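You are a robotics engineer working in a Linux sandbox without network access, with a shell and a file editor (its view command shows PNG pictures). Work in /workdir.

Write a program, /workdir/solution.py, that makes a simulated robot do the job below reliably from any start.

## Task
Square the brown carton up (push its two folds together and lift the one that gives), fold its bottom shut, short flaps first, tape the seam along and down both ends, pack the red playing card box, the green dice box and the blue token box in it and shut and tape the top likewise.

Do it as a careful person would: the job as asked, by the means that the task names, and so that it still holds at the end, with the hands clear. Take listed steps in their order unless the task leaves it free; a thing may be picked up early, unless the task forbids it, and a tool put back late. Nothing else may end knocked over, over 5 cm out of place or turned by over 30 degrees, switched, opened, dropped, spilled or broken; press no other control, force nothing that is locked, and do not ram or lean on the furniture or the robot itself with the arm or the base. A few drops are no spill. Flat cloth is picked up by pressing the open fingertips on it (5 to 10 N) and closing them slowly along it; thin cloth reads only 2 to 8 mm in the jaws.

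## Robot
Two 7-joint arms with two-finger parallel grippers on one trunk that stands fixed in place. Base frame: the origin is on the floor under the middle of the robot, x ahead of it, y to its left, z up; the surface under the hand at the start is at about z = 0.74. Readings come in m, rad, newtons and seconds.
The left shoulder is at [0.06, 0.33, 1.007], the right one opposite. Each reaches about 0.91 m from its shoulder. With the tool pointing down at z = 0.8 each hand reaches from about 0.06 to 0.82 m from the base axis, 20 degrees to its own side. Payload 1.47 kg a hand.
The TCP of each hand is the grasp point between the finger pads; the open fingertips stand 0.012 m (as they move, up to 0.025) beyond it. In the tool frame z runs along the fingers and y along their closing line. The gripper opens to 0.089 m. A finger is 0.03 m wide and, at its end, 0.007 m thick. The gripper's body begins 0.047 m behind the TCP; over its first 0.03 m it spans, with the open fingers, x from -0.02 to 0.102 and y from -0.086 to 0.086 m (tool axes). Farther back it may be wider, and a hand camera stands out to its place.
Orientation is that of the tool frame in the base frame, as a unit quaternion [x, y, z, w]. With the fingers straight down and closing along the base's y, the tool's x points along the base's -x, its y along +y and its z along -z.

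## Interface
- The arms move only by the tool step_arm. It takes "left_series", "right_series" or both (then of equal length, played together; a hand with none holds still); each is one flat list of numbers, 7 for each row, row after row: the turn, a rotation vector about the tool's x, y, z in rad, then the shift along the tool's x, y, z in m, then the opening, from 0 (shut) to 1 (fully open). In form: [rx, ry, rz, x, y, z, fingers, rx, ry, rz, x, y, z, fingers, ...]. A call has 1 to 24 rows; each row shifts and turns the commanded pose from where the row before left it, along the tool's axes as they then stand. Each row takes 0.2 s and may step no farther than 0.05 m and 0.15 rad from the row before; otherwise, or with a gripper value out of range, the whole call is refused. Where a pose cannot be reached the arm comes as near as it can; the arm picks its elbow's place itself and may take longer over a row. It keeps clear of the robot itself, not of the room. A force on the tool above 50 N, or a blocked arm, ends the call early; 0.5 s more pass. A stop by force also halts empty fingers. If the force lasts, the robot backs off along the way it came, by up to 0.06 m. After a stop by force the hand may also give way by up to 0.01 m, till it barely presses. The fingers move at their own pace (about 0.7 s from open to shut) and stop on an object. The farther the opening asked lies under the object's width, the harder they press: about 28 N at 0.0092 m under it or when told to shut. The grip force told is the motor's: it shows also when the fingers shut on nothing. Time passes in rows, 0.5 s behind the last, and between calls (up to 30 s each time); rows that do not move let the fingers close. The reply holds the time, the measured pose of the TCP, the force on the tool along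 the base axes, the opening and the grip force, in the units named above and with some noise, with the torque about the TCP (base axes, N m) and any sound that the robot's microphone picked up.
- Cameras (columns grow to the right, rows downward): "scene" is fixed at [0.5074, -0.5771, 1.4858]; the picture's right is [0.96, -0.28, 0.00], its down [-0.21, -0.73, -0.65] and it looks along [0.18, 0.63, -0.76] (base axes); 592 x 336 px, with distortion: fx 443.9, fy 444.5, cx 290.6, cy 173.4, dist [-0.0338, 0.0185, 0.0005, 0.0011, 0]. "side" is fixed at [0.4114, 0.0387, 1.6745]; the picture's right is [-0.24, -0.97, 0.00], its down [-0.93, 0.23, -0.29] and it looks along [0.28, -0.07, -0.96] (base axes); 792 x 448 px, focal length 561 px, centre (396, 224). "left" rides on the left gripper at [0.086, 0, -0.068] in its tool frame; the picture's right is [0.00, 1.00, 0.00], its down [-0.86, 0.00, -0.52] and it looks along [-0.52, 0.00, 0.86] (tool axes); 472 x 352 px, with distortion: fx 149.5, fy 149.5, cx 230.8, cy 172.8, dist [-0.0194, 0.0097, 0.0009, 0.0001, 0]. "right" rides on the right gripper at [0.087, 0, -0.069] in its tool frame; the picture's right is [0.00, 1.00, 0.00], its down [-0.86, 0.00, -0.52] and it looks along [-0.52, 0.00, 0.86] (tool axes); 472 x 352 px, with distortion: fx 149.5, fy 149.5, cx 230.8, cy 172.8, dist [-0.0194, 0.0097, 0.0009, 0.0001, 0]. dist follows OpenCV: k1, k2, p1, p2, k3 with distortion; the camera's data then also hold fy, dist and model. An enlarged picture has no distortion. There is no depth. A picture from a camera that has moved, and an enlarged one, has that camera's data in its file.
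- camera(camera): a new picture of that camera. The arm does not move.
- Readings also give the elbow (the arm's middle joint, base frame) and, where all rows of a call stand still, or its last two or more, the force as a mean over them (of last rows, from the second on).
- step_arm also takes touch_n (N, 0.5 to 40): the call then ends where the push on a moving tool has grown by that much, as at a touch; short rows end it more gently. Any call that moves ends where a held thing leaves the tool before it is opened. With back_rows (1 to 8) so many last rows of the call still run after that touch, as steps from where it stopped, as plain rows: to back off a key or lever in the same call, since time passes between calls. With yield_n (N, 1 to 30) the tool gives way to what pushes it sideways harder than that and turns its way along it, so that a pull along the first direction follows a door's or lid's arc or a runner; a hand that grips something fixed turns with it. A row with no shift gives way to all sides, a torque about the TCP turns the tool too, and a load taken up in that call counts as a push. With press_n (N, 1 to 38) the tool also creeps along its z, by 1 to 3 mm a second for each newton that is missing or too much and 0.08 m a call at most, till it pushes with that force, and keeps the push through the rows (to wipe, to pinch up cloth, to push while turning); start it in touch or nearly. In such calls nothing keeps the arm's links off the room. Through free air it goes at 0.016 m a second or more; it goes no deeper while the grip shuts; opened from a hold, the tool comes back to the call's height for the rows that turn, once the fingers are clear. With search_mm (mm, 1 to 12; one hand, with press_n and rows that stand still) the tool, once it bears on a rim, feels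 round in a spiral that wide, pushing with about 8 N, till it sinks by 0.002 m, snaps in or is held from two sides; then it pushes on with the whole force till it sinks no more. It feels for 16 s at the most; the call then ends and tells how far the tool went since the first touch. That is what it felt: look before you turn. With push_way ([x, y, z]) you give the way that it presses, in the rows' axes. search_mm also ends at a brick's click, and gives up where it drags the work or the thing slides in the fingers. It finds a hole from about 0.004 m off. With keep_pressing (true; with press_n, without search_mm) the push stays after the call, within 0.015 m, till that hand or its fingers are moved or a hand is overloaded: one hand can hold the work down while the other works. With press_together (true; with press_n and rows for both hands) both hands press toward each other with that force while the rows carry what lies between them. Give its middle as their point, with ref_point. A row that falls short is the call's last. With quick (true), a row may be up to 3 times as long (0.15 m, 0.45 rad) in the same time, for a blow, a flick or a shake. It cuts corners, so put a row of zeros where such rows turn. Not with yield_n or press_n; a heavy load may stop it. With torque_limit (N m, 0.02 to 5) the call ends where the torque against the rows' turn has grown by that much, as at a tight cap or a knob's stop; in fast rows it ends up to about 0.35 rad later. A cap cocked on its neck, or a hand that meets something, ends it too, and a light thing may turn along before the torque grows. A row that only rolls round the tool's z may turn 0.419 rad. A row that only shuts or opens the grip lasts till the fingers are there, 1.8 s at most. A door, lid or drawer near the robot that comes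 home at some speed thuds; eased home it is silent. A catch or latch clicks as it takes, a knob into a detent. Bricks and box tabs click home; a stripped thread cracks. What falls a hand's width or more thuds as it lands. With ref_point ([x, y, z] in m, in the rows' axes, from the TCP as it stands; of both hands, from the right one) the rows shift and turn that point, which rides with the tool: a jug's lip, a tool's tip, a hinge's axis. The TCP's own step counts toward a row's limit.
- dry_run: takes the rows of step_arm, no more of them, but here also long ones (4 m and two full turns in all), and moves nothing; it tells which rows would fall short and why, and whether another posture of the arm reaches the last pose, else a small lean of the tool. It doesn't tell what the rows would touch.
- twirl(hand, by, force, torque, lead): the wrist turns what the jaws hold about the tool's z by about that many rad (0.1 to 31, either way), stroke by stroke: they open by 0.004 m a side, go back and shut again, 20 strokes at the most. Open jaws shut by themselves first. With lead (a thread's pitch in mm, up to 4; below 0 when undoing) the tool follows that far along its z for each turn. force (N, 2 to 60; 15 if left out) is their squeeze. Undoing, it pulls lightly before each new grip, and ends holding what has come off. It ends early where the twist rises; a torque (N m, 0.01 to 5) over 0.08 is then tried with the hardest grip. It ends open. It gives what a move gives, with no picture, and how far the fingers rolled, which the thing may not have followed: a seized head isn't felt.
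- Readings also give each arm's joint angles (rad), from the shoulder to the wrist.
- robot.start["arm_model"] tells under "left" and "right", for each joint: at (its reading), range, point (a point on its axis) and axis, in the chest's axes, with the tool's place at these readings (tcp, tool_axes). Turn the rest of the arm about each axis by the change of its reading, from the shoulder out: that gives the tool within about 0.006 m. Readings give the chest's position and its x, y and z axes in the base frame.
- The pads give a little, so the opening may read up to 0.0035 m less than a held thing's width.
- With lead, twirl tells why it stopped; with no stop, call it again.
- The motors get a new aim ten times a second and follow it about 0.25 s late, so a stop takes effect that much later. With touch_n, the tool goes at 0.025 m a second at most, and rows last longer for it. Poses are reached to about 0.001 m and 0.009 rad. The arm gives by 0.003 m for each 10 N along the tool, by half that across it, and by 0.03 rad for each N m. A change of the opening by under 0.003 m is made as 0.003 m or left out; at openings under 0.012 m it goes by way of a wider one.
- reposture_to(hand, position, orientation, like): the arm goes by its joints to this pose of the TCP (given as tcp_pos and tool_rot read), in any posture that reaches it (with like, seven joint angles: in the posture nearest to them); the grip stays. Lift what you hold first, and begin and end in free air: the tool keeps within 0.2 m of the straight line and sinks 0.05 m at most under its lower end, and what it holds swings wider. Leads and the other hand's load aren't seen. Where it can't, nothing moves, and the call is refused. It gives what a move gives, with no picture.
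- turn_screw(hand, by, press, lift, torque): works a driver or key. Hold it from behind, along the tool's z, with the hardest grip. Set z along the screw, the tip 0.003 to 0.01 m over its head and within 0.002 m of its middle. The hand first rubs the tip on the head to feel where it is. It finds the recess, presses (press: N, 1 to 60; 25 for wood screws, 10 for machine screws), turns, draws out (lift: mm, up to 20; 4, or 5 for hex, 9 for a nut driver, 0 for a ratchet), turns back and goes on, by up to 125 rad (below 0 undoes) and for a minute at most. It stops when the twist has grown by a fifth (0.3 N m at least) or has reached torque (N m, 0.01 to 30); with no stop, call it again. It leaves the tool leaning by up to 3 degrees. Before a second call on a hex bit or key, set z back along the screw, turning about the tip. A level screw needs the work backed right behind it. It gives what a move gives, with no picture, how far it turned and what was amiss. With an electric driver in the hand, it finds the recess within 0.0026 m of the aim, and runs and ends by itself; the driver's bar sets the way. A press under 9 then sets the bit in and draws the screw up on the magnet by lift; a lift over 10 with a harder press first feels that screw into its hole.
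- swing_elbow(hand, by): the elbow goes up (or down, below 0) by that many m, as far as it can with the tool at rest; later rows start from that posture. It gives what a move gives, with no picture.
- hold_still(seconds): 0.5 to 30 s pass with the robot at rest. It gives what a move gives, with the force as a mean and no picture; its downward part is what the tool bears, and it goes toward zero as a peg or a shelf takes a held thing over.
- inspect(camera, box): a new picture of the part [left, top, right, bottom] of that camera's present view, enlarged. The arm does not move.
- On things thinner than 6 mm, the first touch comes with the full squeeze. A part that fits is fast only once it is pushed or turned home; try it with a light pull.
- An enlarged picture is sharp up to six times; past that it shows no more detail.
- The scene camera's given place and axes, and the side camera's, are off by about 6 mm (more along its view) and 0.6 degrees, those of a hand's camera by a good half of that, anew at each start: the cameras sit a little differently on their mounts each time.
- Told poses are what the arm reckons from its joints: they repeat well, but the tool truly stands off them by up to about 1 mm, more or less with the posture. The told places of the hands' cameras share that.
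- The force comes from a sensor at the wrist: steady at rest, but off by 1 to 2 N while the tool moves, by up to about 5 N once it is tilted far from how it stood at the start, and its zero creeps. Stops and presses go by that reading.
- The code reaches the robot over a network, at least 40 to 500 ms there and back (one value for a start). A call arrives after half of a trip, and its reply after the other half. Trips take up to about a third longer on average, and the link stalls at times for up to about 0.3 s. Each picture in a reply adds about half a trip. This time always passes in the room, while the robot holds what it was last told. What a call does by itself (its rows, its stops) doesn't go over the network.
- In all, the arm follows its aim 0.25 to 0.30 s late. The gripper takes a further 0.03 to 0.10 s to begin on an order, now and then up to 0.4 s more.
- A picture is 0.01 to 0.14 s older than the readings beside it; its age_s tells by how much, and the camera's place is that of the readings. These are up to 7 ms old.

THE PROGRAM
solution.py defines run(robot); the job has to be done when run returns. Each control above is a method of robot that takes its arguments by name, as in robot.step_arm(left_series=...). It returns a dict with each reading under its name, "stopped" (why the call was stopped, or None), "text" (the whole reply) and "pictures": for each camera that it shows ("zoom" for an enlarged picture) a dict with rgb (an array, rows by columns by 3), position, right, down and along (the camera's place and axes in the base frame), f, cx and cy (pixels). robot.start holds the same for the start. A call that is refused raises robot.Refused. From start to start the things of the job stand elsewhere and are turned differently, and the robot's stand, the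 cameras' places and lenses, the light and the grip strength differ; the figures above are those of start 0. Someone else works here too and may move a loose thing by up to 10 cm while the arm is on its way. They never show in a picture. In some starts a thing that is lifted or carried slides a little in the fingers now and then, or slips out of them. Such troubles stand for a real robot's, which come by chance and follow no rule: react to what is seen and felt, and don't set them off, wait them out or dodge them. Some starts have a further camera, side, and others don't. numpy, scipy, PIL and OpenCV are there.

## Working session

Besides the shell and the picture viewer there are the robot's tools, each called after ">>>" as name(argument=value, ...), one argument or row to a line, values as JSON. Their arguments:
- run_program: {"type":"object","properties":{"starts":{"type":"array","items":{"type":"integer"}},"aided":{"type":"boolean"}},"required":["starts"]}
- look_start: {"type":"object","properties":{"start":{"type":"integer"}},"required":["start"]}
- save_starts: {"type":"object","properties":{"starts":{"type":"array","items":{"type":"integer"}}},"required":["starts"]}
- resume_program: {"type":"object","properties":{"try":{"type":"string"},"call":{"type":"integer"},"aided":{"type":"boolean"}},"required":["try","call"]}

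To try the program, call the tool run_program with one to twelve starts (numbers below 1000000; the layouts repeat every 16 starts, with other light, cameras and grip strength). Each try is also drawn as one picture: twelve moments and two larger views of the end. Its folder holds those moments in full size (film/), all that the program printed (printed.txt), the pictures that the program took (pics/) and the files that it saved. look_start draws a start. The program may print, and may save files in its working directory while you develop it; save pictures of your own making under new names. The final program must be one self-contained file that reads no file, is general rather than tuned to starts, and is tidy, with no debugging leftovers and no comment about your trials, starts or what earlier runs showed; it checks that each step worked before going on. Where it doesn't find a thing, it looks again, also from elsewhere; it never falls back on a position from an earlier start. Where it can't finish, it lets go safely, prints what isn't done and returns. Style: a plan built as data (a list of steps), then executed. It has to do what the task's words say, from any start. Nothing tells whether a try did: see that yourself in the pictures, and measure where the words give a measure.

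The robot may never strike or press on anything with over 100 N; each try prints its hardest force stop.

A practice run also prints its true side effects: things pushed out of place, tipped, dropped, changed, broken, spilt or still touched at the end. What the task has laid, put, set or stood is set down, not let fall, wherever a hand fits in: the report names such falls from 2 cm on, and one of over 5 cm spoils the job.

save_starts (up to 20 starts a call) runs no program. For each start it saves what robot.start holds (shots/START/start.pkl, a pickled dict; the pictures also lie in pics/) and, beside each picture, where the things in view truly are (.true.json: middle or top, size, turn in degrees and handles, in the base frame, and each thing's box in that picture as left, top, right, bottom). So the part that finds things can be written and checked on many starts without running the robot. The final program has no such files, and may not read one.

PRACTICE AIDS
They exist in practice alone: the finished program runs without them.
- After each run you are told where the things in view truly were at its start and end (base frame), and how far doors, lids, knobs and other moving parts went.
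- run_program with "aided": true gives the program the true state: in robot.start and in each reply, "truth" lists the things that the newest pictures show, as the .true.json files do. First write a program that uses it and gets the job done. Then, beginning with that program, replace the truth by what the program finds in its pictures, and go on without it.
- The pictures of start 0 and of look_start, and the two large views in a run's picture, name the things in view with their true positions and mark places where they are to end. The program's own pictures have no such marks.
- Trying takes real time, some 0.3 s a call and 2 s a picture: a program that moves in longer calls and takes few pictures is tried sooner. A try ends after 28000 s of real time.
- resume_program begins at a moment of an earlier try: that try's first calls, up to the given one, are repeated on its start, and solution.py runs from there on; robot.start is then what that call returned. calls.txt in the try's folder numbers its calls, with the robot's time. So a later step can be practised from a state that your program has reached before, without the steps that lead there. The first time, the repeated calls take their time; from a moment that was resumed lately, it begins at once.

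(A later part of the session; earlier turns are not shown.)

```bash
cd /workdir; cat src/a_base.py; cat dev/lib.py; cat dev/sk.py
```

```text
"""Square a flat carton, tape its bottom, pack three boxes and tape its top.

The job is the list PLAN at the end of this file. Everything is found with the two hand
cameras just before it is touched, and every step checks its own result.
Lengths are in metres, angles in degrees unless they are joint angles.
"""
import itertools
from typing import NamedTuple

import cv2
import numpy as np
from scipy.optimize import least_squares
from scipy.spatial.transform import Rotation

X, Y, Z = np.eye(3)
HANDS = ("left", "right")
SIDE = {"left": -1, "right": 1}  # the end of the carton, along its length, that each hand works at
TABLE = 0.74
FULL_OPENING = 0.0888


class Failure(Exception):
    """A step did not work."""


# ---------------------------------------------------------------------------- geometry

def unit(v):
    return np.asarray(v, float) / np.linalg.norm(v)


def cos(degrees):
    return np.cos(np.radians(degrees))


def sin(degrees):
    return np.sin(np.radians(degrees))


def heading(yaw):
    return np.array([cos(yaw), sin(yaw), 0.0])


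def yaw_of(v):
    return np.degrees(np.arctan2(v[1], v[0]))


def wrap(angle, period=360.0):
    return (angle + period / 2) % period - period / 2


def turn_vector(rot):
    return Rotation.from_matrix(rot).as_rotvec()


def turn_matrix(vector):
    return Rotation.from_rotvec(vector).as_matrix()


def tool_axes(z, x):
    """The tool's orientation with its fingers along z and its camera side toward x."""
    z = unit(z)
    x = unit(x - z * (x @ z))
    return np.column_stack([x, np.cross(z, x), z])


def leaning(toward, tilt, camera=None):
    """Fingers down, the wrist tilted toward a level direction; the camera on that side unless given."""
    return tool_axes(-Z * cos(tilt) - toward * sin(tilt), toward if camera is None else camera)


class Pose(NamedTuple):
    """An aim for one hand: the TCP, the tool's axes and the opening from 0 to 1."""
    pos: np.ndarray
    rot: np.ndarray
    grip: float

    def moved(self, shift):
        return self._replace(pos=self.pos + shift)

    def opened(self, grip):
        return self._replace(grip=grip)


class Place(NamedTuple):
    """Where a thing stands on the table."""
    x: float
    y: float
    yaw: float

    @property
    def along(self):
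        return heading(self.yaw)

    @property
    def across(self):
        return heading(self.yaw + 90)

    @property
    def axes(self):
        return np.column_stack([self.along, self.across, Z])

    def at(self, along=0.0, across=0.0, height=0.0):
        return np.array([self.x, self.y, TABLE + height]) + along * self.along + across * self.across

    def world(self, points):
        return np.asarray(points, float) @ self.axes.T + self.at()

    def local(self, points):
        return (np.asarray(points, float) - self.at()) @ self.axes

    def shifted(self, along=0.0, across=0.0, turn=0.0):
        return Place(*self.at(along, across)[:2], self.yaw + turn)

    def toward(self, other, share):
        return Place(*(np.array(self) + share * np.array([other.x - self.x, other.y - self.y, wrap(other.yaw - self.yaw)])))

    def distance(self, other):
        return np.hypot(self.x - other.x, self.y - other.y)


def tip_length(grip):
    """How far the fingertips stand beyond the TCP."""
    return 0.0245 - 0.0122 * grip ** 2


def touching(point, normal, rot, grip, gap=0.0):
    """The pose in which the fingertips meet a surface at a point, or stand off it by a gap."""
    corners = np.array([(x, side * (grip * FULL_OPENING / 2 + y), tip_length(grip) - back)
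                        for x in (-0.015, 0.015) for side in (-1, 1)
                        for y, back in ((0.0, 0.0), (0.006, 0.0), (0.0125, 0.009))]) @ rot.T
    height = corners @ normal
    weight = np.exp((height.min() - height) / 0.002)
    contact = weight @ corners / weight.sum()
    return Pose(point - contact + normal * (contact @ normal - height.min() + gap), rot, grip)


# ---------------------------------------------------------------------------- the arms

class Arm:
    """Kinematics of one arm, used to choose its posture and to tell what it can reach."""

    def __init__(self, hand, model, chest):
        self.hand = hand
        self.rest = np.array(model["at"])
        self.limits = np.array(model["range"])
        self.points = np.array(model["point"]) + chest
        self.axes = np.array([unit(axis) for axis in model["axis"]])
        self.tcp = np.array(model["tcp"]) + chest
        self.rot = Rotation.from_matrix(np.array(model["tool_axes"]).T).as_matrix()
        self.shoulder = self.points[1]

    def forward(self, joints):
        """The TCP, the tool's axes, and a point on each joint's axis with its direction."""
        turns = turn_matrix(self.axes * (joints - self.rest)[:, None])
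        rot, shift, points, axes = np.eye(3), np.zeros(3), [], []
        for point, axis, turn in zip(self.points, self.axes, turns):
            points.append(rot @ point + shift)
            axes.append(rot @ axis)
            shift = shift + rot @ (point - turn @ point)
            rot = rot @ turn
        return rot @ self.tcp + shift, rot @ self.rot, np.array(points), np.array(axes)

    def swivel(self, joints):
        """How far the elbow is swung outward from straight up, in rad."""
        points = self.forward(joints)[2]
        line = unit(points[4] - self.shoulder)
        up = unit(Z - line * line[2])
        elbow = points[3] - self.shoulder
        return np.arctan2(SIDE[self.hand] * elbow @ np.cross(line, up), elbow @ up)

    def stretch(self, pose):
        """Distance from the shoulder to the wrist."""
        return np.linalg.norm(pose.pos - 0.247 * pose.rot[:, 2] - self.shoulder)

    def posture(self, pose, swivel, near):
        """Joint angles for a pose with the elbow swung out, as like `near` as the limits allow; None if out of reach."""
        bearing = np.radians(yaw_of(pose.pos - 0.247 * pose.rot[:, 2] - self.shoulder))
        side = SIDE[self.hand]
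        joints = np.array([bearing + 0.8 * side, -0.3, -0.8 * side, 2.0, 0.0, 1.0, 0.0])
        left_over = self.forward(joints)[1].T @ pose.rot
        joints[6] = np.arctan2(left_over[1, 0] - left_over[0, 1], left_over[0, 0] + left_over[1, 1])
        for _ in range(80):
            pos, rot, points, axes = self.forward(joints)
            swung = self.swivel(joints)
            error = np.r_[pose.pos - pos, 0.3 * turn_vector(pose.rot @ rot.T), 0.1 * (np.radians(swivel) - swung)]
            if np.linalg.norm(error) < 3e-4:
                break
            swing = [(self.swivel(joints + 1e-4 * e) - swung) * 1e3 for e in np.eye(7)[:4]] + [0.0] * 3
            jacobian = np.vstack([np.cross(axes, pos - points).T, 0.3 * axes.T, swing])
            change = jacobian.T @ np.linalg.solve(jacobian @ jacobian.T + 1e-4 * np.eye(7), error)
            joints = joints + change * min(1.0, 0.3 / np.abs(change).max())
        else:
            return None
        twins = []
        for flips in ((), (0,), (4,), (0, 4)):
            twin = joints.copy()
            for first in flips:
                twin[first:first + 3] = twin[first:first + 3] * (1, -1, 1) + (np.pi, 0, np.pi)
            twin = wrap(twin, 2 * np.pi)
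            room = np.minimum(twin - self.limits[:, 0], self.limits[:, 1] - twin)
            if room.min() > 0.02:
                cost = np.sum((twin - near) ** 2 * (0.3, 0.3, 0.3, 0, 1, 1, 0.5)) + 40 * np.sum(np.maximum(0.7 - room, 0) ** 2)
                twins.append((cost, tuple(twin)))
        return np.array(min(twins)[1]) if twins else None
import numpy as np, time, os, pickle, hashlib
from scipy.spatial.transform import Rotation as Rot, Slerp
np.set_printoptions(precision=4, suppress=True, linewidth=160)
Z=np.array([0,0,1.]); X=np.array([1.,0,0]); Y=np.array([0,1.,0])
TABLE=0.74
def unit(v):
    v=np.asarray(v,float); return v/np.linalg.norm(v)
def rot(axis,deg): return Rot.from_rotvec(unit(axis)*np.radians(deg)).as_matrix()
def frame(z,y):
    z=unit(z); y=np.asarray(y,float); y=unit(y-z*(y@z)); return np.column_stack([np.cross(y,z),y,z])
def framex(z,x):
    z=unit(z); x=np.asarray(x,float); x=unit(x-z*(x@z)); return np.column_stack([x,np.cross(z,x),z])
def hdir(deg): return np.array([np.cos(np.radians(deg)),np.sin(np.radians(deg)),0])
def rv(R): return Rot.from_matrix(R).as_rotvec()
def ex(v): return Rot.from_rotvec(v).as_matrix()
class Bot:
    strict=True; holding=False
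    def __init__(s,robot):
        s.r=robot; s.last=robot.start; s.cmd={}; s.grip={}; s.n=0; s.truth={}
        for h in ('left','right'):
            s.cmd[h]=s.pose(h); s.grip[h]=min(1.0,s.last[h+'_gripper_width']/0.0888)
            if s.last[h+'_grasp_force']>5: s.grip[h]=0.0
        s.mem={}
        if robot.start['t']>0:
            v=s.sig(); fs=sorted(os.listdir('/workdir/dev/st'),key=lambda f:-os.path.getmtime('/workdir/dev/st/'+f))
            d=[(np.abs((np.array(f.split('_'),float)-v)*[0.002,1,1,1,1,1,1]).max(),f) for f in fs if f.count('_')==6]
            d=[x for x in d if x[0]<0.002]
            if d: s.cmd,s.grip,s.truth,s.mem,s.n=pickle.load(open('/workdir/dev/st/'+min(d,key=lambda x:round(x[0],3))[1],'rb'))
            else: print('NO STATE',v)
        elif robot.start['t']==0: s.mem['pics']={c:{**p,'rgb':np.zeros(p['rgb'].shape[:2]+(0,))} for c,p in robot.start['pictures'].items()}
        s.note(robot.start)
    def sig(s): return np.r_[s.last['t'],s.last['left_tcp_pos'],s.last['right_tcp_pos']]
    def key(s): return '/workdir/dev/st/'+'_'.join('%.4f'%x for x in s.sig())
    def save(s): pickle.dump((s.cmd,s.grip,s.truth,s.mem,s.n),open(s.key(),'wb'))
    def note(s,r):
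        if 'left_tcp_pos' in r or 'right_tcp_pos' in r: s.last={**s.last,**r}
        for t in r.get('truth') or []:
            k=t['name'].replace('brown carton ',''); s.truth[k]=t; s.mem.setdefault('seen',{})[k]=s.last['t']
        return r
    def pose(s,h): return np.array(s.last[h+'_tcp_pos'],float), Rot.from_quat(s.last[h+'_tool_rot']).as_matrix()
    def force(s,h): return np.array(s.last[h+'_wrist_force'])
    def width(s,h): return s.last[h+'_gripper_width']
    def q(s,h): return np.array(s.last[h+'_joint angles'])
    def sync(s,h): s.cmd[h]=s.pose(h)
    def play(s,paths,**kw):
        """paths: hand -> list of (p,R,g) one per row"""
        n=max(len(v) for v in paths.values())
        paths={h:list(v)+[v[-1]]*(n-len(v)) for h,v in paths.items()}
        r=None
        for a in range(0,n,24):
            args={}
            for h,v in paths.items():
                p,R=s.cmd[h]; rows=[]
                for (p2,R2,g) in v[a:a+24]:
                    rows+=list(rv(R.T@R2))+list(R.T@(p2-p))+[g]; p,R=p2,R2
                args[h+'_series']=[float(x) for x in rows]; s.cmd[h]=(p,R); s.grip[h]=g
            r=s.note(s.r.step_arm(**args,**kw)); s.n+=1
            extra=[l for l in r['text'].split('\n') if not l.startswith(('t:','left_','right_','chest','left joints','right joints','stopped in','stops so far'))]
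            if extra: print('    TEXT',s.n,' | '.join(extra)[:300])
            s.short=any('short' in l for l in extra)
            if s.short:
                for h in paths: s.sync(h)
            if r['stopped'] or 'press_n' in kw or 'yield_n' in kw:
                for h in paths: s.sync(h)
            s.save()
            if r['stopped'] and 'held thing left' in r['stopped'] and not s.holding:
                k=int(r['stopped'].split('row ')[1].split()[0].strip(':,'))
                return s.play({h:v[a+k-1:] for h,v in paths.items()},**kw)
            if r['stopped'] and 'touch_n' not in kw and 'torque_limit' not in kw and s.strict: s.st('ABORT'); s.cam('scene'); raise SystemExit
            if r['stopped'] or s.short: break
        return r
    def go(s,step=0.04,turn=0.13,hold=0,kw={},**ways):
        """ways: hand -> list of (p,R[,g]) waypoints (equal counts) or one"""
        ways={h:(w if isinstance(w,list) else [w]) for h,w in ways.items()}
        cur={h:(*s.cmd[h],s.grip[h]) for h in ways}; paths={h:[] for h in ways}
        for k in range(max(len(w) for w in ways.values())):
            n=1; tg={}
            for h,w in ways.items():
                t=w[min(k,len(w)-1)]; p,R,g=cur[h]
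                tg[h]=(p if t[0] is None else np.array(t[0],float), R if t[1] is None else t[1], g if len(t)<3 else t[2])
                n=max(n,int(np.ceil(np.linalg.norm(tg[h][0]-p)/step-1e-6)),int(np.ceil(np.linalg.norm(rv(R.T@tg[h][1]))/turn-1e-6)))
            for h in ways:
                p,R,g=cur[h]; d=rv(R.T@tg[h][1])
                paths[h]+=[(p+(tg[h][0]-p)*i/n,R@ex(d*i/n),tg[h][2]) for i in range(1,n+1)]; cur[h]=tg[h]
        for h in ways: paths[h]+=[paths[h][-1]]*hold
        return s.play(paths,**kw)
    def repost(s,h,p,R,like=None):
        kw={} if like is None else dict(like=[float(x) for x in like])
        r=s.note(s.r.reposture_to(hand=h,position=[float(x) for x in p],orientation=[float(x) for x in Rot.from_matrix(R).as_quat()],**kw)); s.n+=1
        s.cmd[h]=(np.array(p,float),R); s.save(); return r
    def ready(s):
        for h,k in(('left',1),('right',-1)): s.repost(h,[0.42,0.25*k,1.05],framex(-Z,X),[0.3,-0.2,0,2,0,1.3,0])
    def rel(s,h,d,g=None,**k):
        return s.go(**{h:(s.cmd[h][0]+np.array(d,float),None,s.grip[h] if g is None else g)},**k)
    def jaw(s,**g): return s.play({h:[(*s.cmd[h],v)] for h,v in g.items()})
    def st(s,tag='',hands=('left','right')):
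        out=f"[{s.n}] {tag} t={s.last['t']:.0f} stop={s.last.get('stopped')}"
        for h in hands:
            p,R=s.pose(h); e=p-s.cmd[h][0]
            out+=f"\n   {h[0]} p={p} err={np.round(e*1e3,1)} {np.degrees(np.linalg.norm(rv(R.T@s.cmd[h][1]))):.1f}deg F={np.round(s.force(h),1)} w={s.width(h):.4f}"
        print(out)
    def cam(s,c):
        s.n+=1; r=s.note(s.r.camera(camera=c))['pictures'][c]; s.save(); return r
    def zoom(s,c,pt,half,pic=None):
        pic=pic or s.mem['pics'][c]
        d=np.array(pt)-pic['position']; z=d@pic['along']; u=pic['cx']+pic['f']*(d@pic['right'])/z; v=pic['cy']+pic['f']*(d@pic['down'])/z
        k=pic['f']*half/z; H,W=pic['rgb'].shape[:2]
        box=[max(0,u-k),max(0,v-k),min(W,u+k),min(H,v+k)]
        s.n+=1; return s.note(s.r.inspect(camera=c,box=[int(b) for b in box]))['pictures']['zoom']
    def angles(s):
        print('   ',{k:t['now'] for k,t in s.truth.items() if 'now' in t}, {k:(t['centre'],t['yaw'],t['tilt']) for k,t in s.truth.items() if k in('brown carton','red tape gun')})
CAM=np.array([0.086,0,-0.068]); CAMALONG=unit([-0.52,0,0.86])
def eye(pos,target,xhint):
    """tool pose that puts the hand camera at pos looking at target; tool x towards xhint"""
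    a=unit(np.array(target)-pos); e=unit(xhint-a*(xhint@a)); s,c=-CAMALONG[0],CAMALONG[2]
    R=framex(c*a+s*e, c*e-s*a); return np.array(pos)-R@CAM,R
def handzoom(b,h,pt,half):
    p,R=b.pose(h)
    pic=dict(position=p+R@CAM,along=R@CAMALONG,right=R[:,1],down=R@unit([-0.86,0,-0.52]),**{k:b.mem.get('pics',{}).get(h,DEFH)[k] for k in('f','cx','cy','rgb')})
    return b.zoom(h,pt,half,pic)
DEFH=dict(f=149.5,cx=231,cy=173,rgb=np.zeros((352,472,3)))
GRIP=np.array([-0.058,-0.016,0.0025]); ROLLER=np.array([0.1415,-0.0505,0])
def gun_tool(roller,d,lean):
    """tool pose for roller centre, travel direction d, lean (deg, handle towards d)"""
    g=-(Z*np.cos(np.radians(lean))+d*np.sin(np.radians(lean))); z=np.cross(d,Z); w=-z; n=np.cross(w,g)
    G=np.column_stack([g,n,w]); return np.array(roller)+G@(GRIP-ROLLER), framex(z,-g)
def pick_gun(b):
    T=b.truth['red tape gun']; g=hdir(T['yaw']); n=np.cross(Z,g); C=np.array(T['centre']); b.mem['gun']=(C,g)
    p=C+GRIP[0]*g+GRIP[1]*n+GRIP[2]*Z; R=framex(-Z,-g)
    b.go(right=(p+0.1*Z,R,0.6)); b.sync('right'); b.go(right=(p,R,0.6),step=0.02); b.jaw(right=0)
    b.rel('right',0.02*Z,step=0.01); b.rel('right',0.23*Z); b.st('picked',['right']); print(b.truth['red tape gun'], b.last['right_torque'],b.last['right_grasp_force'])
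def dry(b,h,W):
    p,R=b.cmd[h]; rows=[]
    for w in W: rows+=list(rv(R.T@w[1]))+list(R.T@(w[0]-p))+[b.grip[h]]; p,R=w[:2]
    r=b.r.dry_run(**{h+'_series':[float(x) for x in rows]}); print('DRY',r['text'][:500]); return r
from lib import *
def cs(a): return np.cos(np.radians(a)),np.sin(np.radians(a))
def cpose(b):
    """carton centre, u, v, h from the truth"""
    T=b.truth; c=lambda k:np.array(T[k]['centre']); ts=b.mem.get('seen',{})
    new=max(ts.values()); fresh=[k for k in T if ts.get(k)==new]
    L={'brown carton':(0,-.07175,0),'back wall':(0,.07175,0),'left wall':(-.10175,0,0),'right wall':(.10175,0,0)}
    A=[];B=[]
    for k,p in L.items():
        if k in fresh: A.append(p); B.append(c(k))
    for w,(a,v,hh) in dict(front=(0,-.07175,.0455),back=(0,.07175,.0455),left=(-.10175,0,.041),right=(.10175,0,.041)).items():
        for e,s in(('top',1),('bottom',-1)):
            k=f'{w} {e} flap'
            if k in fresh: A.append((a,v,s*hh)); B.append(T[k]['pivot'])
    A=np.array(A)*[1,1,-1]; B=np.array(B); r=Rot.align_vectors(B-B.mean(0),A-A.mean(0))[0].as_matrix()
    cc=B.mean(0)-r@A.mean(0); res=np.abs(A@r.T+cc-B).max()
    if res>0.004: print('   cpose residual',res,len(A))
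    return cc,r[:,0],r[:,1],-r[:,2]
def flaps(b,e=None):
    ts=b.mem['seen']; new=max(ts.values())
    return ' '.join(f"{k[:1]}{k.split()[1][0]}={t['now']}{'' if ts[k]==new else '?'}" for k,t in sorted(b.truth.items()) if 'now' in t and k!='back wall' and k!='right wall' and (e is None or e in k or 'wall' in k))
def show(b,tag,e=None):
    c,u,v,h=cpose(b)
    print(b.n,tag,'L',np.round(b.force('left'),1),'R',np.round(b.force('right'),1),'c',np.round(c,3),'yaw %.1f'%np.degrees(np.arctan2(u[1],u[0])),'h',np.round(h,2),flaps(b,e),(b.last['stopped'] or '')[:50])
def tipz(g): return 0.0245-0.0122*g**2
def roll(b,c,u,half,z0,z1,ang,c1=None,beta=35,az0=None,g=0.65,reach=(0.116,0.0735),bite=0.004):
    """squeeze across u (pointing to the right hand) and roll the top away from the robot by ang"""
    f=np.cross(Z,u); az0=-ang/2 if az0 is None else az0; c=np.array([c[0],c[1],TABLE+z0]); c1=c if c1 is None else c1
    def hands(cc,az,gap,g=g):
        e=Z*cs(az)[0]+f*cs(az)[1]; out={}
        for hd,s in(('left',-1),('right',1)):
            R=framex(-s*u*cs(beta)[0]-e*cs(beta)[1],e); out[hd]=(cc+s*u*(half+gap)-R@np.array([0.015,0,tipz(g)]),R,g)
        return out
    def go(seq,**k): return b.go(left=[x['left'] for x in seq],right=[x['right'] for x in seq],**k)
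    go([hands(c+0.12*Z,az0,0.06)]); b.st('pre'); go([hands(c,az0,0.025)],step=0.03); go([hands(c,az0,0.002),hands(c,az0,-bite)],step=0.006,hold=1); show(b,'squeezed')
    seq=[hands(c+0.015*Z,az0,-bite)]
    for a in np.linspace(0,ang,13)[1:]:
        k=a/ang; zz=max(z0*cs(a)[0]+z1*cs(a)[1],0)+0.015 if ang<=90 else 0.16
        cc=c*(1-k)+c1*k; seq.append(hands(np.array([cc[0],cc[1],TABLE+zz]),az0+a,-bite))
    go(seq,step=0.02,turn=0.14); show(b,'rolled')
    c1=np.array([c1[0],c1[1],TABLE+z1]); go([hands(c1,az0+ang,-bite)],step=0.004,hold=1); show(b,'down')
    b.strict=False; go([hands(c1,az0+ang,0.004,g+.1)],step=0.004); b.strict=True; go([hands(c1,az0+ang,0.03),hands(c1+0.1*Z,az0+ang,0.07)],step=0.02); show(b,'free')
def flap_tool(c,out,half,zh,phi,r,tilt,g,gap=0.0):
    """finger pressing the flap whose hinge is at c+half*out, height zh, folded in by phi"""
    co,si=cs(phi); along=Z*co-out*si; n=out*co+Z*si
    R=framex(-Z*cs(tilt)[0]-out*cs(tilt)[1],out)
    tip=np.array([c[0],c[1],zh])+half*out+r*along+n*(0.00175+gap+0.015*abs(R[:,0]@n))
    return tip-R[:,2]*tipz(g),R,g
TAU=35
def gunG(d,lean):
    g=-(Z*cs(lean)[0]+d*cs(lean)[1]); w=-np.cross(d,Z); return np.column_stack([g,np.cross(w,g),w])
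def gun_hand(G,roller):
    g,w=G[:,0],G[:,2]
    return np.array(roller)+G@(GRIP-ROLLER), framex(-w*cs(TAU)[0]+g*cs(TAU)[1],g)
def gun_pose(roller,d,lean): return gun_hand(gunG(d,lean),roller)
def take_gun(b):
    T=b.truth['red tape gun']; g=hdir(T['yaw']); G=np.column_stack([g,np.cross(Z,g),Z]); C=np.array(T['centre']); b.mem['gun']=(C,G)
    p,R=gun_hand(G,C+G@ROLLER)
    b.go(right=(p+0.15*Z,R,0.6)); b.go(right=(p,R,0.6),step=0.02); b.jaw(right=0)
    b.rel('right',0.02*Z,step=0.01); b.rel('right',0.23*Z); print('gun',b.truth['red tape gun'], b.last['right_torque'],b.last['right_grasp_force'],b.q('right'))
def long_tool(c,out,side,zh,phi,r,off,gap=0.0,lean=30):
    co,si=cs(phi); along=Z*co-out*si; n=out*co+Z*si
    R=framex(-Z*cs(lean)[0]-side*cs(lean)[1],out*np.sign(out[0]))
    tip=np.array([c[0],c[1],zh])+0.07175*out+off*side+r*along+n*(0.00175+gap+0.015*abs(R[:,0]@n)+0.006*abs(R[:,1]@n))
    return tip-R[:,2]*0.0245,R,0
def fold_long(b,c,u,zh,e):
    f=np.cross(Z,u)
    def both(phi,gap=0,r=0.05,rl=None,lead=0): return dict(left=long_tool(c,-f,-u,zh,phi,rl or r,0.035,gap),right=long_tool(c,f,u,zh,min(90,phi+lead),r,0.025,gap))
    def go(S,**k): b.go(left=[s['left'] for s in S],right=[s['right'] for s in S],**k)
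    go([both(0,0.03,0.14)]); go([both(0,0.015)],step=0.03)
    for a0,a1 in((0,30),(30,60),(60,80)):
        go([both(a) for a in np.arange(a0,a1+1,10)],step=0.01,hold=2); show(b,a1,e)
    go([both(83,rl=0.06,lead=7),both(87,rl=0.0715,lead=7),both(90,-0.002,rl=0.0715)],step=0.006,hold=2); show(b,'shut',e)
    b.rel('left',-0.005*Z,step=0.003,hold=2); show(b,'press',e)
    b.rel('right',0.1*Z+0.05*u); show(b,'right off',e)

# ---- context 3
def hull(g):
    w=0.0444*g; t=tipz(g)
    return np.array([(sx*0.015,sy*(w+y),t-z) for sx in(1,-1) for sy in(1,-1) for y,z in((0,0),(0.006,0),(0.0125,0.009))])
def touch(R,g,pt,n,gap=0.0):
    P=hull(g)@R.T; h=P@n; m=h.min(); w=np.exp(-(h-m)/0.002); q=w@P/w.sum()
    return np.array(pt)-q+n*(q@n-m+gap),R,g
def lean(out,t): return framex(-Z*cs(t)[0]-out*cs(t)[1],out)
def on_flap(c,out,half,zh,phi,r,R,g,gap=0.0,off=0):
    co,si=cs(phi); return touch(R,g,np.array([c[0],c[1],zh])+half*out+r*(Z*co-out*si)+off,out*co+Z*si,0.00175+gap)
def two(b,S,**k): return b.go(left=[s['left'] for s in S],right=[s['right'] for s in S],**k)
def yawof(u): return np.degrees(np.arctan2(u[1],u[0]))
def roll2(b,c,y0,z0,c1,y1,z1,ang,half=0.1035,beta=35,g=0.65,bite=0.004):
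    az0=-ang/2
    def hands(k,z,gap,g=g):
        u=hdir(y0+(y1-y0)*k); f=np.cross(Z,u); az=az0+ang*k; cc=np.r_[np.array(c[:2])*(1-k)+np.array(c1[:2])*k,TABLE+z]
        e=Z*cs(az)[0]+f*cs(az)[1]; out={}
        for hd,s in(('left',-1),('right',1)):
            R=framex(-s*u*cs(beta)[0]-e*cs(beta)[1],e); out[hd]=(cc+s*u*(half+gap)-R@np.array([0.015,0,tipz(g)]),R,g)
        return out
    two(b,[hands(0,z0+.12,0.06),hands(0,z0,0.025)]); two(b,[hands(0,z0,0.002),hands(0,z0,-bite)],step=0.006,hold=1); show(b,'squeezed','x')
    two(b,[hands(k,z0*cs(90*k)[0]+z1*cs(90*k)[1]+0.015,-bite) for k in np.linspace(0,1,13)],step=0.02,turn=0.14)
    two(b,[hands(1,z1,-bite)],step=0.004,hold=1)
    b.strict=False; two(b,[hands(1,z1,0.004,g+.1)],step=0.004); b.strict=True; two(b,[hands(1,z1,0.03),hands(1,z1+.1,0.07)],step=0.02); show(b,'free','x')
def fold_short(b,c,u,zh,e):
    def both(phi,gap=0,r=0.045):
        t=np.interp(phi,[90,150],[20,10]); return {h:on_flap(c,s*u,0.10175,zh,phi,r,lean(s*u,t),0.45,gap) for h,s in(('left',-1),('right',1))}
    two(b,[both(0,0.02,0.1),both(0,0.01)])
    two(b,[both(a) for a in range(0,166,11)],step=0.012,hold=1); show(b,'short in',e)
    two(b,[both(a) for a in range(155,79,-15)]+[both(70,0.05)],step=0.012); show(b,'short out',e)
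def crease_long(b,c,u,zh,e):
    f=np.cross(Z,u)
    def both(phi,gap=0,r=0.045): return {h:on_flap(c,s*f,0.07175,zh,phi,r,lean(s*u,32),0,gap) for h,s in(('left',-1),('right',1))}
    two(b,[both(0,0.02,0.11),both(0,0.012)])
    for a0,a1 in((0,50),(50,90)): two(b,[both(a) for a in range(a0,a1+1,10)],step=0.01,hold=2); show(b,a1,e)
    two(b,[both(a) for a in range(80,29,-10)]+[both(30,0.02,0.1)],step=0.012); show(b,'long out',e)
def hold_seam(b,c,u,top,e,s=-0.06,t=25):
    R=lean(-u,t); at=lambda z,g:touch(R,g,np.array([c[0],c[1],top+z])+s*u,Z)
    b.go(left=[at(0.09,0.75),at(0.045,0.75)]); b.go(left=[at(0.02,0.65),at(0.0,0.5)],step=0.005,hold=1); show(b,'seam',e)
    b.go(left=[at(-0.002,0.3),at(-0.003,0.2)],step=0.005,hold=3); show(b,'seam2',e)
def grab_gun(b,tau=46,gg=-0.055):
    T=b.truth['red tape gun']; g=hdir(T['yaw']); n=np.cross(Z,g); C=np.array(T['centre']); G=np.column_stack([g,n,Z]); b.mem['gun']=(C,G)
    R=framex(-Z*cs(tau)[0]+g*cs(tau)[1],g); p=C+G@np.array([gg,-0.016,0.0025]); b.mem['gunpick']=(p,R)
    b.go(right=[(p+0.12*Z,R,0.55),(p+0.02*Z,R,0.55)]); b.go(right=(p,R,0.55),step=0.005,hold=2); sg(b,'at'); b.jaw(right=0)
    b.rel('right',0.03*Z,step=0.006); sg(b,'lift'); b.rel('right',0.22*Z); sg(b,'up')
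def sg(b,tag):
    t=b.truth['red tape gun']; print(b.n,tag,t['centre'],t['tilt'],t['handles'],b.force('right'),b.last['right_torque'],b.last['right_grasp_force'],b.width('right'),np.round(b.q('right'),1))
def inhand(b):
    """gun axes and roller in the tool frame"""
    t=b.truth['red tape gun']; p,R=b.pose('right'); C=R.T@(np.array(t['centre'])-p); H=R.T@(np.array(t['handles'][0])-p)
    g=unit((C-H)*[1,0,1]); n=np.array([0,-1.,0]); G=np.column_stack([g,n,np.cross(g,n)])
    print('   inhand tau %.1f'%np.degrees(np.arctan2(g[2],g[0])),'C',C,'H',H,'grip',-G.T@C); return G,C+G@ROLLER
def gun_at(b,roller,d,l):
    Gh,rh=b.mem['inhand']; R=gunG(d,l)@Gh.T; return np.array(roller)-R@rh,R,0
```

```bash
cd /workdir; cat runs/022_start9/solution.py 2>/dev/null | head -80; echo ------; cat runs/024_start9/solution.py | head -60; echo ------; cat runs/025_start9/solution.py | head -60; echo -----; cat runs/037_start9/solution.py; ls runs/037_start9
```

```text
import sys,time; sys.path.insert(0,'/workdir/dev')
from lib import *
def run(robot):
    b=Bot(robot)
    b.ready()
    def cart():
        T=b.truth['brown carton']; u=hdir(T['yaw']); O=np.array(T['centre']); O[2]=TABLE; return O,u,np.cross(Z,u)
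    O,u,h=cart()
    P=lambda a,z,hh=0: O+a*u+z*Z+hh*h
    def sh(tag):
        t=b.truth['brown carton']; print(tag,b.pose('right')[0],b.force('right'),b.last['right_torque'],b.truth['left wall']['now'],t['centre'],t['yaw'],t['tilt'])
    R=framex(-Z,h)
    b.go(right=(P(0.03,0.04),R,1)); b.sync('right')
    b.go(right=(P(0.03,0.01),R,1),step=0.002,kw=dict(touch_n=2)); sh('touch')
    for i in range(3): b.rel('right',-0.002*Z,hold=2); sh('press')
    for i in range(3): b.rel('right',0.015*u,step=0.005); sh('drag')
    b.go(right=(None,rot(Z,10)@b.cmd['right'][1]),turn=0.04); sh('twist')
    b.go(right=(None,rot(Z,10)@b.cmd['right'][1]),turn=0.04); sh('twist')
    b.go(right=(None,rot(Z,-12)@b.cmd['right'][1]),turn=0.04); sh('twist')
    b.rel('right',0.1*Z); sh('up')
    O,u,h=cart()
    def tool(tilt,sgn): return framex(-Z*np.cos(np.radians(tilt))-sgn*u*np.sin(np.radians(tilt)),sgn*u)
    def at(pt,R): return (pt-R@np.array([-0.015,0,0.0245]),R,0)
    def corner(hd):
        p,R=b.pose(hd); c=p+R@np.array([-0.015,0,0.0245])-O
        return np.round([c@u*1e3,c[2]*1e3,np.degrees(np.arcsin(-R[2,0]))],1)
    def show(tag):
        f=lambda hd:np.round([b.force(hd)@u,b.force(hd)[2]],1)
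        t=b.truth['brown carton']
        print(b.n,tag,f('left'),f('right'),corner('left'),corner('right'),b.truth['left wall']['now'],round((np.array(t['centre'])-O)@u,3),t['tilt'],(b.last['stopped'] or '')[:60])
    b.go(left=at(P(-0.11,0.08),tool(4,-1)),right=at(P(0.255,0.08),tool(4,1)))
    b.sync('left'); b.sync('right')
    tl,tr,zl,zr=5,8,0.002,0.006
    RL=tool(tl,-1); RR=tool(tr,1)
    b.go(left=at(P(-0.106,zl),RL),right=at(P(0.25,zr),RR),step=0.008,hold=1); show('down')
    b.go(left=at(P(-0.1+0.008,zl),RL),right=at(P(0.24-0.006,zr),RR),step=0.003); show('grip')
    zr+=0.015
    b.go(right=at(P(0.24-0.006,zr),RR),step=0.003); show('lift')
    for d in (0.012,0.016,0.02,0.024,0.028):
        b.go(left=at(P(-0.1+d*1.2,zl),RL),right=at(P(0.24-d*0.9,zr),RR),step=0.003,hold=3); show(d)
        if b.truth['left wall']['now']>4 or b.last['stopped']: break
    else: return
    b.mem['O']=(O,u,h); b.save()
    for a,d,tl,tr,dz in ((9,.014,5,8,0),(15,0.009,5,8,0),(22,0.005,5,8,0),(30,0.004,5,6,0),(45,0.003,5,4,-.001),(60,0.003,12,2,-.001),(75,0.003,20,0,-.002),(90,0.003,28,0,-.003)):
        a1=np.radians(a)
        b.go(left=at(P(-0.1+d*1.2,0.03*np.sin(np.radians(tl))-0.0006*(tl<6)+0.001*(tl>6)),tool(tl,-1)),right=at(P(0.1+0.14*np.cos(a1)-d*0.9,0.0015+dz+0.14*np.sin(a1)),tool(tr,1)),step=0.008,turn=0.05); show(a)
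    b.cam('scene')
------
import sys,time; sys.path.insert(0,'/workdir/dev')
from lib import *
def run(robot):
    b=Bot(robot)
    b.cmd,b.grip,b.truth,b.mem,b.n=pickle.load(open('/workdir/dev/st/4818064026f5643ffae069fafc134581','rb')); O,u,h=b.mem['O']; print(b.sig())
    P=lambda a,z,hh=0: O+a*u+z*Z+hh*h
    def tool(tilt,sgn): return framex(-Z*np.cos(np.radians(tilt))-sgn*u*np.sin(np.radians(tilt)),sgn*u)
    def at(pt,R): return (pt-R@np.array([-0.015,0,0.0245]),R,0)
    def corner(hd):
        p,R=b.pose(hd); c=p+R@np.array([-0.015,0,0.0245])-O
        return np.round([c@u*1e3,c[2]*1e3,np.degrees(np.arcsin(-R[2,0]))],1)
    def show(tag):
        f=lambda hd:np.round([b.force(hd)@u,b.force(hd)[2]],1)
        t=b.truth['brown carton']
        print(b.n,tag,f('left'),f('right'),corner('left'),corner('right'),b.truth['left wall']['now'],round((np.array(t['centre'])-O)@u,3),t['tilt'],(b.last['stopped'] or '')[:60])
    b.rel('right',-0.002*Z); show('press')
    b.go(left=[at(P(-0.11,0.016),tool(28,-1)),at(P(-0.17,0.10),tool(28,-1)),at(P(-0.22,0.2),tool(10,-1))],step=0.02); show('left away')
    def arc(a,dz,d=0.002):
        a1=np.radians(a); return at(P(0.1+0.14*np.cos(a1)-d,0.0015+dz+0.14*np.sin(a1)),tool(0,1))
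    for a,dz in ((100,-.003),(110,-.001),(120,0)):
        b.go(right=arc(a,dz),step=0.008); show(a)
    for a,dz in ((110,0),(100,0.001),(90,0.004),(80,.012)):
        b.go(right=arc(a,dz),step=0.008); show(a)
    b.rel('right',0.04*Z+0.02*u); show('off')
    robot.hold_still(seconds=10); b.cam('scene'); show('rest')
------
import sys,time; sys.path.insert(0,'/workdir/dev')
from lib import *
def run(robot):
    b=Bot(robot)
    O,u,h=b.mem['O']; print(b.sig())
    P=lambda a,z,hh=0: O+a*u+z*Z+hh*h
    def tool(tilt,sgn): return framex(-Z*np.cos(np.radians(tilt))-sgn*u*np.sin(np.radians(tilt)),sgn*u)
    def at(pt,R): return (pt-R@np.array([-0.015,0,0.0245]),R,0)
    def corner(hd):
        p,R=b.pose(hd); c=p+R@np.array([-0.015,0,0.0245])-O
        return np.round([c@u*1e3,c[2]*1e3,np.degrees(np.arcsin(-R[2,0]))],1)
    def show(tag):
        f=lambda hd:np.round([b.force(hd)@u,b.force(hd)[2]],1)
        t=b.truth['brown carton']
        print(b.n,tag,f('left'),f('right'),corner('left'),corner('right'),b.truth['left wall']['now'],round((np.array(t['centre'])-O)@u,3),t['tilt'],(b.last['stopped'] or '')[:60])
    def arc(a,dz,d=0.002):
        a1=np.radians(a); return at(P(0.1+0.14*np.cos(a1)-d,0.0015+dz+0.14*np.sin(a1)),tool(0,1))
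    def sweep(a0,a1,dz,d=0.002): b.go(right=[arc(a,dz,d) for a in np.linspace(a0,a1,int(abs(a1-a0)/5)+1)[1:]],step=0.013,hold=2); show(a1)
    sweep(120,135,0); sweep(135,145,0); sweep(145,130,0); sweep(130,110,0); sweep(110,100,0); sweep(100,90,0.001);  sweep(90,85,0.001)
    b.rel('right',0.01*Z,step=0.002); show('off')
    b.rel('right',0.02*Z); 
    th=np.radians(b.truth['left wall']['now']); T=b.truth['brown carton']; O=np.array(T['centre']); O[2]=TABLE
    if th<np.radians(76): return
    a=np.degrees(th)
    b.go(right=[arc(a,0.03,0.035),arc(a,0.008,0.035),arc(a,0.0,0.035)],step=0.006); show('on top')
    sweep(a,110,0,0.035); sweep(110,145,0.002,0.035); robot.hold_still(seconds=10); sweep(145,110,0.002,0.035); sweep(110,90,0.002,0.035)
    b.rel('right',0.01*Z,step=0.002); show('off')
    robot.hold_still(seconds=10); b.cam('scene'); show('rest')
-----
import sys,time; sys.path.insert(0,'/workdir/dev')
from sk import *
from kin import *
def run(robot):
    b=Bot(robot); c,u=b.mem['c']; top=TABLE+0.116+0.04725; d=-u; b.holding=True; w=np.cross(Z,d)
    P=lambda s,z,l:gun_at(b,np.array([c[0],c[1],top+z])+s*d,d,l)
    F0=b.mem['F0']
    def log(tag):
        p,R=b.pose('right'); r=p+R@b.mem['inhand'][1]-[c[0],c[1],top]; F=b.force('right')-F0; cc,uu,_,_=cpose(b)
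        print(b.n,tag,'roller',np.round([1e3*r@d,1e3*r@w,1e3*r[2]],1),'F',np.round([F@d,F@w,F[2]],1),'box',np.round([1e3*(cc-c)@d,1e3*(cc-c)@w,yawof(uu)],1),np.round(b.q('right')[6],1),'sw %.0f'%swivel('right',b.q('right')))
        if b.short: raise SystemExit
    Rl=framex(-cs(35)[0]*(cs(35)[0]*d-cs(35)[1]*w)-cs(35)[1]*Z,Z); at=lambda z:touch(Rl,0,np.array([c[0],c[1],top+z])+0.075*d-0.054*w,Z)
    b.holding=False; b.go(left=[(b.cmd['left'][0]+0.03*Z+0.01*d,None),(b.cmd['left'][0]+0.1*Z+0.17*d-0.08*w,None,0)])
    p1=at(0.1)[0]+0.1*d-0.05*w; ql,e=iksw('left',p1,Rl,[-0.6,0.6,1.2,1.9,0.5,0.7,-1.6],35); print(ql,e); b.repost('left',p1,Rl,ql); b.go(left=[at(0.04),at(0.006)],hold=3); L0=b.force('left'); log('left near')
    b.go(left=at(-0.005),step=0.003,hold=3); print('left',b.force('left')-L0); b.holding=True; b.mem['L0']=L0
    for s,z,l in ((-.03,.0115,10),(-.01,.012,10),(.01,.0125,10),(.03,.013,10),(.05,.01,20),(.1,.009,45)):
        b.go(right=P(s,z,l),step=0.005,turn=0.06,hold=2); log((s,z,l))
    for s,z,l in ((.108,.006,47),(.111,0,47),(.110,-.015,47),(.110,-.03,47),(.110,-.05,47),(.110,-.05,42),(.110,-.05,37),(.110,-.05,32),(.110,-.06,32)):
        b.go(right=P(s,z,l),step=0.005,turn=0.06,hold=2); log((s,z,l))
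        if z==-.05 and l==47: b.cam('right'); b.cam('scene')
    b.go(right=P(.15,-.06,32),step=0.005,hold=2); log('away'); b.cam('right'); b.go(right=P(.16,.05,25),step=0.02,hold=2); log('up')
    b.go(right=P(-.15,.1,10)); b.holding=False; b.rel('left',0.05*Z); b.cam('scene'); b.go(left=eye(c+0.25*d+0.2*Z,c+0.1*d,Z)); b.cam('left')
calls.txt
film
film.png
pics
printed.txt
solution.py
```

```bash
cd /workdir; cat dev/kin.py dev/vis.py dev/layouts.py dev/mont.py; cat shots/9/pics/*scene*.true.json | head -c 3500
```

```text
import sys; sys.path.insert(0,'/workdir/dev')
from lib import *
_st=pickle.load(open('/workdir/shots/0/start.pkl','rb'))
CH=np.array([0,0,1.007])
def skew(a): return np.array([[0,-a[2],a[1]],[a[2],0,-a[0]],[-a[1],a[0],0]])
class Arm:
    def __init__(s,h):
        m=_st['arm_model'][h]; s.h=h; s.at=np.array(m['at']); s.rng=np.array(m['range']); s.pt=np.array(m['point'])+CH
        s.ax=np.array([unit(a) for a in m['axis']]); s.tcp=np.array(m['tcp'])+CH
        U,_,V=np.linalg.svd(np.array(m['tool_axes']).T); s.R=U@V; s.K=[skew(a) for a in s.ax]
    def fk(s,q):
        R=np.eye(3); t=np.zeros(3); P=[];A=[]
        for i in range(7):
            P.append(R@s.pt[i]+t); A.append(R@s.ax[i]); a=q[i]-s.at[i]
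            Ri=np.eye(3)+np.sin(a)*s.K[i]+(1-np.cos(a))*s.K[i]@s.K[i]
            t=t+R@(s.pt[i]-Ri@s.pt[i]); R=R@Ri
        return R@s.tcp+t,R@s.R,np.array(P),np.array(A)
    def ik(s,p,R,q,it=60,pref=None,w=0.0):
        q=np.array(q,float)
        for _ in range(it):
            p0,R0,P,A=s.fk(q); e=np.r_[p-p0,0.3*rv(R@R0.T)]
            if np.linalg.norm(e)<2e-4 and _>2: break
            J=np.vstack([np.cross(A,p0-P).T,0.3*A.T]); Ji=J.T@np.linalg.inv(J@J.T+1e-4*np.eye(6))
            d=Ji@e; N=np.eye(7)-Ji@J
            g=np.maximum(0,s.rng[:,0]+0.4-q)-np.maximum(0,q-s.rng[:,1]+0.4)
            if pref is not None: g=g+w*(pref-q)
            d+=0.3*N@g
            d*=min(1,0.3/np.abs(d).max()); q=np.clip(q+d,s.rng[:,0],s.rng[:,1])
        p0,R0,P,A=s.fk(q)
        return q,np.linalg.norm(np.r_[p-p0,0.3*rv(R@R0.T)])
    def margin(s,q): return np.minimum(q-s.rng[:,0],s.rng[:,1]-q).min()
    def caps(s,q):
        p,R,P,A=s.fk(q); T=lambda *v:p+R@np.array(v)
        fa=unit(A[4]); fa=fa*np.sign(fa@(P[4]-P[3]))
        return dict(base=(P[0]-0.26*Z,P[0]+0.0*Z,0.07),upper=(P[1],P[3],0.06),fore=(P[3],P[4],0.06),wrist=(P[4],T(0,0,-.247),0.05),
                    link=(T(0,0,-.25),T(0,0,-.1),0.045),body=(T(0,-.02,-.075),T(0,.02,-.075),0.035),cam=(T(0.04,0,-.11),T(0.09,0,-.084),0.018),fing=(T(0,0,-.04),T(0,0,0.012),0.015))
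ARM={h:Arm(h) for h in('left','right')}
def segd(a,b,c,d):
    u=b-a; v=d-c; w=a-c; A=u@u+1e-12;B=u@v;C=v@v+1e-12;D=u@w;E=v@w; den=A*C-B*B
    s=np.clip((B*E-C*D)/den,0,1) if den>1e-12 else 0
    t=np.clip((B*s+E)/C,0,1); s=np.clip((B*t-D)/A,0,1)
    return np.linalg.norm(w+s*u-t*v)
def gap(A,B,skip=()):
    return min((segd(a[0],a[1],b[0],b[1])-a[2]-b[2],i,j) for i,a in A.items() for j,b in B.items() if (i,j) not in skip)
def selfgap(c): return gap({k:c[k] for k in('base','upper')},{k:c[k] for k in('wrist','link','body','cam','fing')})
def solve(h,p,R,n=30,seed=0):
    """several distinct solutions"""
    rs=np.random.RandomState(seed); a=ARM[h]; out=[]
    for i in range(n):
        q0=np.array([rs.uniform(-1.5,1.5),rs.uniform(-.8,.8),rs.uniform(-1,1),1.8,rs.uniform(-2.5,2.5),rs.uniform(-.5,2.5),rs.uniform(-2.5,2.5)])
        q,e=a.ik(p,R,q0,100)
        if e<1e-3: out.append(q)
    return out
def track(h,path,q):
    a=ARM[h]; Q=[]; err=0
    for p,R in path:
        q,e=a.ik(p,R,q,30); Q.append(q); err=max(err,e)
    return np.array(Q),err
def swivel(h,q):
    """elbow angle about shoulder-wrist: 0 = up, + = outward/forward side"""
    p,R,P,A=ARM[h].fk(q); a=unit(P[4]-P[1]); e=P[3]-P[1]; up=unit(Z-a*(Z@a)); side=np.cross(a,up)*(1 if h=='right' else -1)
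    return np.degrees(np.arctan2(e@side,e@up))
def iksw(h,p,R,q,sw,it=60):
    """IK with given swivel, ignoring limits"""
    a=ARM[h]; q=np.array(q,float)
    for _ in range(it):
        p0,R0,P,A=a.fk(q); s0=swivel(h,q); e=np.r_[p-p0,0.3*rv(R@R0.T),0.2*np.radians((sw-s0+180)%360-180)]
        if np.linalg.norm(e)<2e-4: break
        js=[0.2*np.radians((swivel(h,q+1e-4*np.eye(7)[i])-s0+180)%360-180)/1e-4 if i<4 else 0 for i in range(7)]
        J=np.vstack([np.cross(A,p0-P).T,0.3*A.T,js]); d=J.T@np.linalg.solve(J@J.T+1e-5*np.eye(7),e); q+=d*min(1,0.3/np.abs(d).max())
    return q,np.linalg.norm(e)
import numpy as np, cv2, pickle, json
def project(pic,P):
    d=np.asarray(P,float)-pic['position']; z=d@np.array(pic['along']); z=np.where(z<1e-3,1e-3,z)
    x=d@np.array(pic['right'])/z; y=d@np.array(pic['down'])/z
    if pic.get('dist') is not None:
        k1,k2,p1,p2,k3=pic['dist']; r=x*x+y*y; s=1+k1*r+k2*r*r+k3*r**3
        x,y=x*s+2*p1*x*y+p2*(r+2*x*x), y*s+p1*(r+2*y*y)+2*p2*x*y
    return np.stack([pic['cx']+pic['f']*x, pic['cy']+pic.get('fy',pic['f'])*y],-1)
def ortho(pic,z,x0,x1,y0,y1,res):
    xs=np.arange(x1,x0,-res); ys=np.arange(y1,y0,-res)
    P=np.stack(np.broadcast_arrays(xs[:,None],ys[None,:],z),-1)
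    uv=project(pic,P).astype(np.float32)
    return cv2.remap(pic['rgb'],uv[...,0],uv[...,1],cv2.INTER_LINEAR)
def truth(s):
    T={}
    for c in ('scene','side','left','right'):
        try:
            for t in json.load(open(f'/workdir/shots/{s}/pics/000_{c}.true.json'))['things']: T[t['name']]=t
        except FileNotFoundError: pass
    return T
import sys; sys.path.insert(0,'/workdir/dev')
from vis import *
res=0.0028; x0,x1,y0,y1=0.15,1.05,-0.85,0.35
tiles=[]
for s in range(int(sys.argv[1]),int(sys.argv[2])):
    st=pickle.load(open(f'/workdir/shots/{s}/start.pkl','rb'))
    im=ortho(st['pictures']['scene'],0.745,x0,x1,y0,y1,res)
    p=st['pictures']['right']; o=ortho(p,0.745,x0,x1,y0,y1,res)
    m=im.sum(-1)==0; im[m]=o[m]
    im=np.ascontiguousarray(im[...,::-1])
    f=lambda x,y:(int((y1-y)/res),int((x1-x)/res))
    for x in np.arange(0.2,1.01,0.1):
        for y in np.arange(-0.8,0.31,0.1): cv2.circle(im,f(x,y),1,(255,255,0),-1)
    cv2.circle(im,f(0.5,0),4,(0,0,255),1)
    cv2.putText(im,str(s),(5,20),0,0.7,(0,255,0),2); tiles.append(im)
cv2.imwrite('/workdir/m.png',np.vstack([np.hstack(tiles[i:i+4]) for i in range(0,len(tiles),4)]))
import sys,glob
from PIL import Image
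def mont(fs,cols=2,out='/workdir/m.png',scale=1.0):
    ims=[Image.open(f).convert('RGB') for f in fs]
    ims=[i.resize((int(i.width*scale),int(i.height*scale)),Image.LANCZOS) for i in ims]
    w=max(i.width for i in ims);h=max(i.height for i in ims)
    rows=(len(ims)+cols-1)//cols
    W=Image.new('RGB',(w*cols,h*rows))
    for k,i in enumerate(ims): W.paste(i,((k%cols)*w,(k//cols)*h))
    W.save(out)
if __name__=='__main__':
    cols=int(sys.argv[1]);scale=float(sys.argv[2]);mont(sys.argv[3:],cols,scale=scale)
{"time_s": 0.0, "things": [{"name": "brown carton", "centre": [0.554, -0.09, 0.742], "size": [0.2, 0.091, 0.004], "yaw": -97.0, "tilt": 0, "foot_top_z": [0.74, 0.743]}, {"name": "red playing card box", "centre": [0.437, 0.085, 0.75], "size": [0.058, 0.089, 0.02], "yaw": 177.0, "tilt": 0, "foot_top_z": [0.74, 0.76], "box": [261, 135, 299, 163]}, {"name": "brown carton inside", "top": [0.515, -0.085, 0.813], "size": [0.188, 0.128], "yaw": -97.0}, {"name": "green dice box", "centre": [0.586, 0.078, 0.758], "size": [0.052, 0.055, 0.036], "yaw": -167.0, "tilt": 0, "foot_top_z": [0.74, 0.776], "box": [305, 159, 334, 188]}, {"name": "blue token box", "centre": [0.704, 0.138, 0.756], "size": [0.055, 0.07, 0.032], "yaw": 75.0, "tilt": 0, "foot_top_z": [0.74, 0.772], "box": [354, 167, 391, 201]}, {"name": "brown carton back wall", "centre": [0.536, -0.229, 0.751], "moves": "turns", "axis": [-0.99, 0.13, 0.0], "pivot": [0.523, -0.328, 0.749], "now": 178.0, "shut_open": [90.0, 0.0], "box": [155, 200, 259, 272]}, {"name": "brown carton back bottom flap", "centre": [0.455, -0.219, 0.751], "handles": [[0.424, -0.247, 0.751]], "moves": "turns", "axis": [-0.13, -0.99, 0.0], "pivot": [0.491, -0.223, 0.751], "now": 0.0, "shut_open": [90.0, 0.0], "box": [144, 184, 235, 241]}, {"name":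 "brown carton back top flap", "centre": [0.616, -0.24, 0.751], "handles": [[0.643, -0.243, 0.751]], "moves": "turns", "axis": [0.13, 0.99, 0.0], "pivot": [0.581, -0.235, 0.751], "now": 0.0, "shut_open": [90.0, 0.0], "box": [176, 223, 276, 296]}, {"name": "brown carton right top flap", "centre": [0.609, -0.269, 0.744], "handles": [[0.636, -0.272, 0.744]], "moves": "turns", "axis": [-0.13, -0.99, 0.03], "pivot": [0.573, -0.264, 0.744], "now": -0.0, "shut_open": [90.0, 0.0], "box": [177, 259, 252, 295]}, {"name": "brown carton left wall", "centre": [0.558, -0.06, 0.748], "moves": "turns", "axis": [-0.99, 0.13, 0.0], "pivot": [0.549, -0.13, 0.749], "now": 2.0, "shut_open": [90.0, 0.0], "box": [237, 177, 306, 222]}, {"name": "brown carton front bottom flap", "centre": [0.473, -0.08, 0.742], "handles": [[0.45, -0.044, 0.742]], "moves": "turns", "axis": [0.13, 0.99, 0.0], "pivot": [0.509, -0.084, 0.742], "now": 0.0, "shut_open": [90.0, 0.0], "box": [222, 185, 236, 200]}, {"name": "brown carton front top flap", "centre": [0.635, -0.101, 0.742], "handles": [[0.662, -0.104, 0.742]], "moves": "turns", "axis": [-0.13, -0.99, 0.0], "pivot": [0.599, -0.096, 0.742], "now": 0.0, "shut_open": [90.0, 0.0], "box": [254, 215, 325, 261]}, {"name": "brown carton left bottom flap", "centre": [0.481, -0.05, 0.748], "handles": [[0.451, -0.069, 0.749]], "moves": "turns", "axis": [-0.13, -0.99, 0.03], "pivot": [0.516, -0.055, 0.748], "now": 0.0, "shut_open": [90.0, 0.0], "box": [223, 163, 283, 200]}, {"name": "brown carton left top flap", "centre": [0.635, -0.07, 0.748], "handles": [[0.662, -0.074, 0.748]], "moves": "turns", "axis": [0.13, 0.99, -0.03], "pivot": [0.599, -0.066, 0.748], "now": 0.0, "shut_open": [90.0, 0.0], "box": [258, 196, 324, 242]}, {"name": "red tape gun", "centre": [0.72, -0.455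, 0.769], "size": [0.307, 0.125, 0.058], "yaw": -10.0, "tilt": 0, "foot_top_z": [0.74, 0.798], "handles": [[0.625, -0.456, 0.769]], "box": [111, 296, 194, 348]}, {"name": "valve spool", "centre": [0.561, -0.615, 0.764], "size": [0.016, 0.064, 0.016], "yaw": -87.0, "tilt": 0, "foot_top_z": [0.756, 0.772]}]}
```

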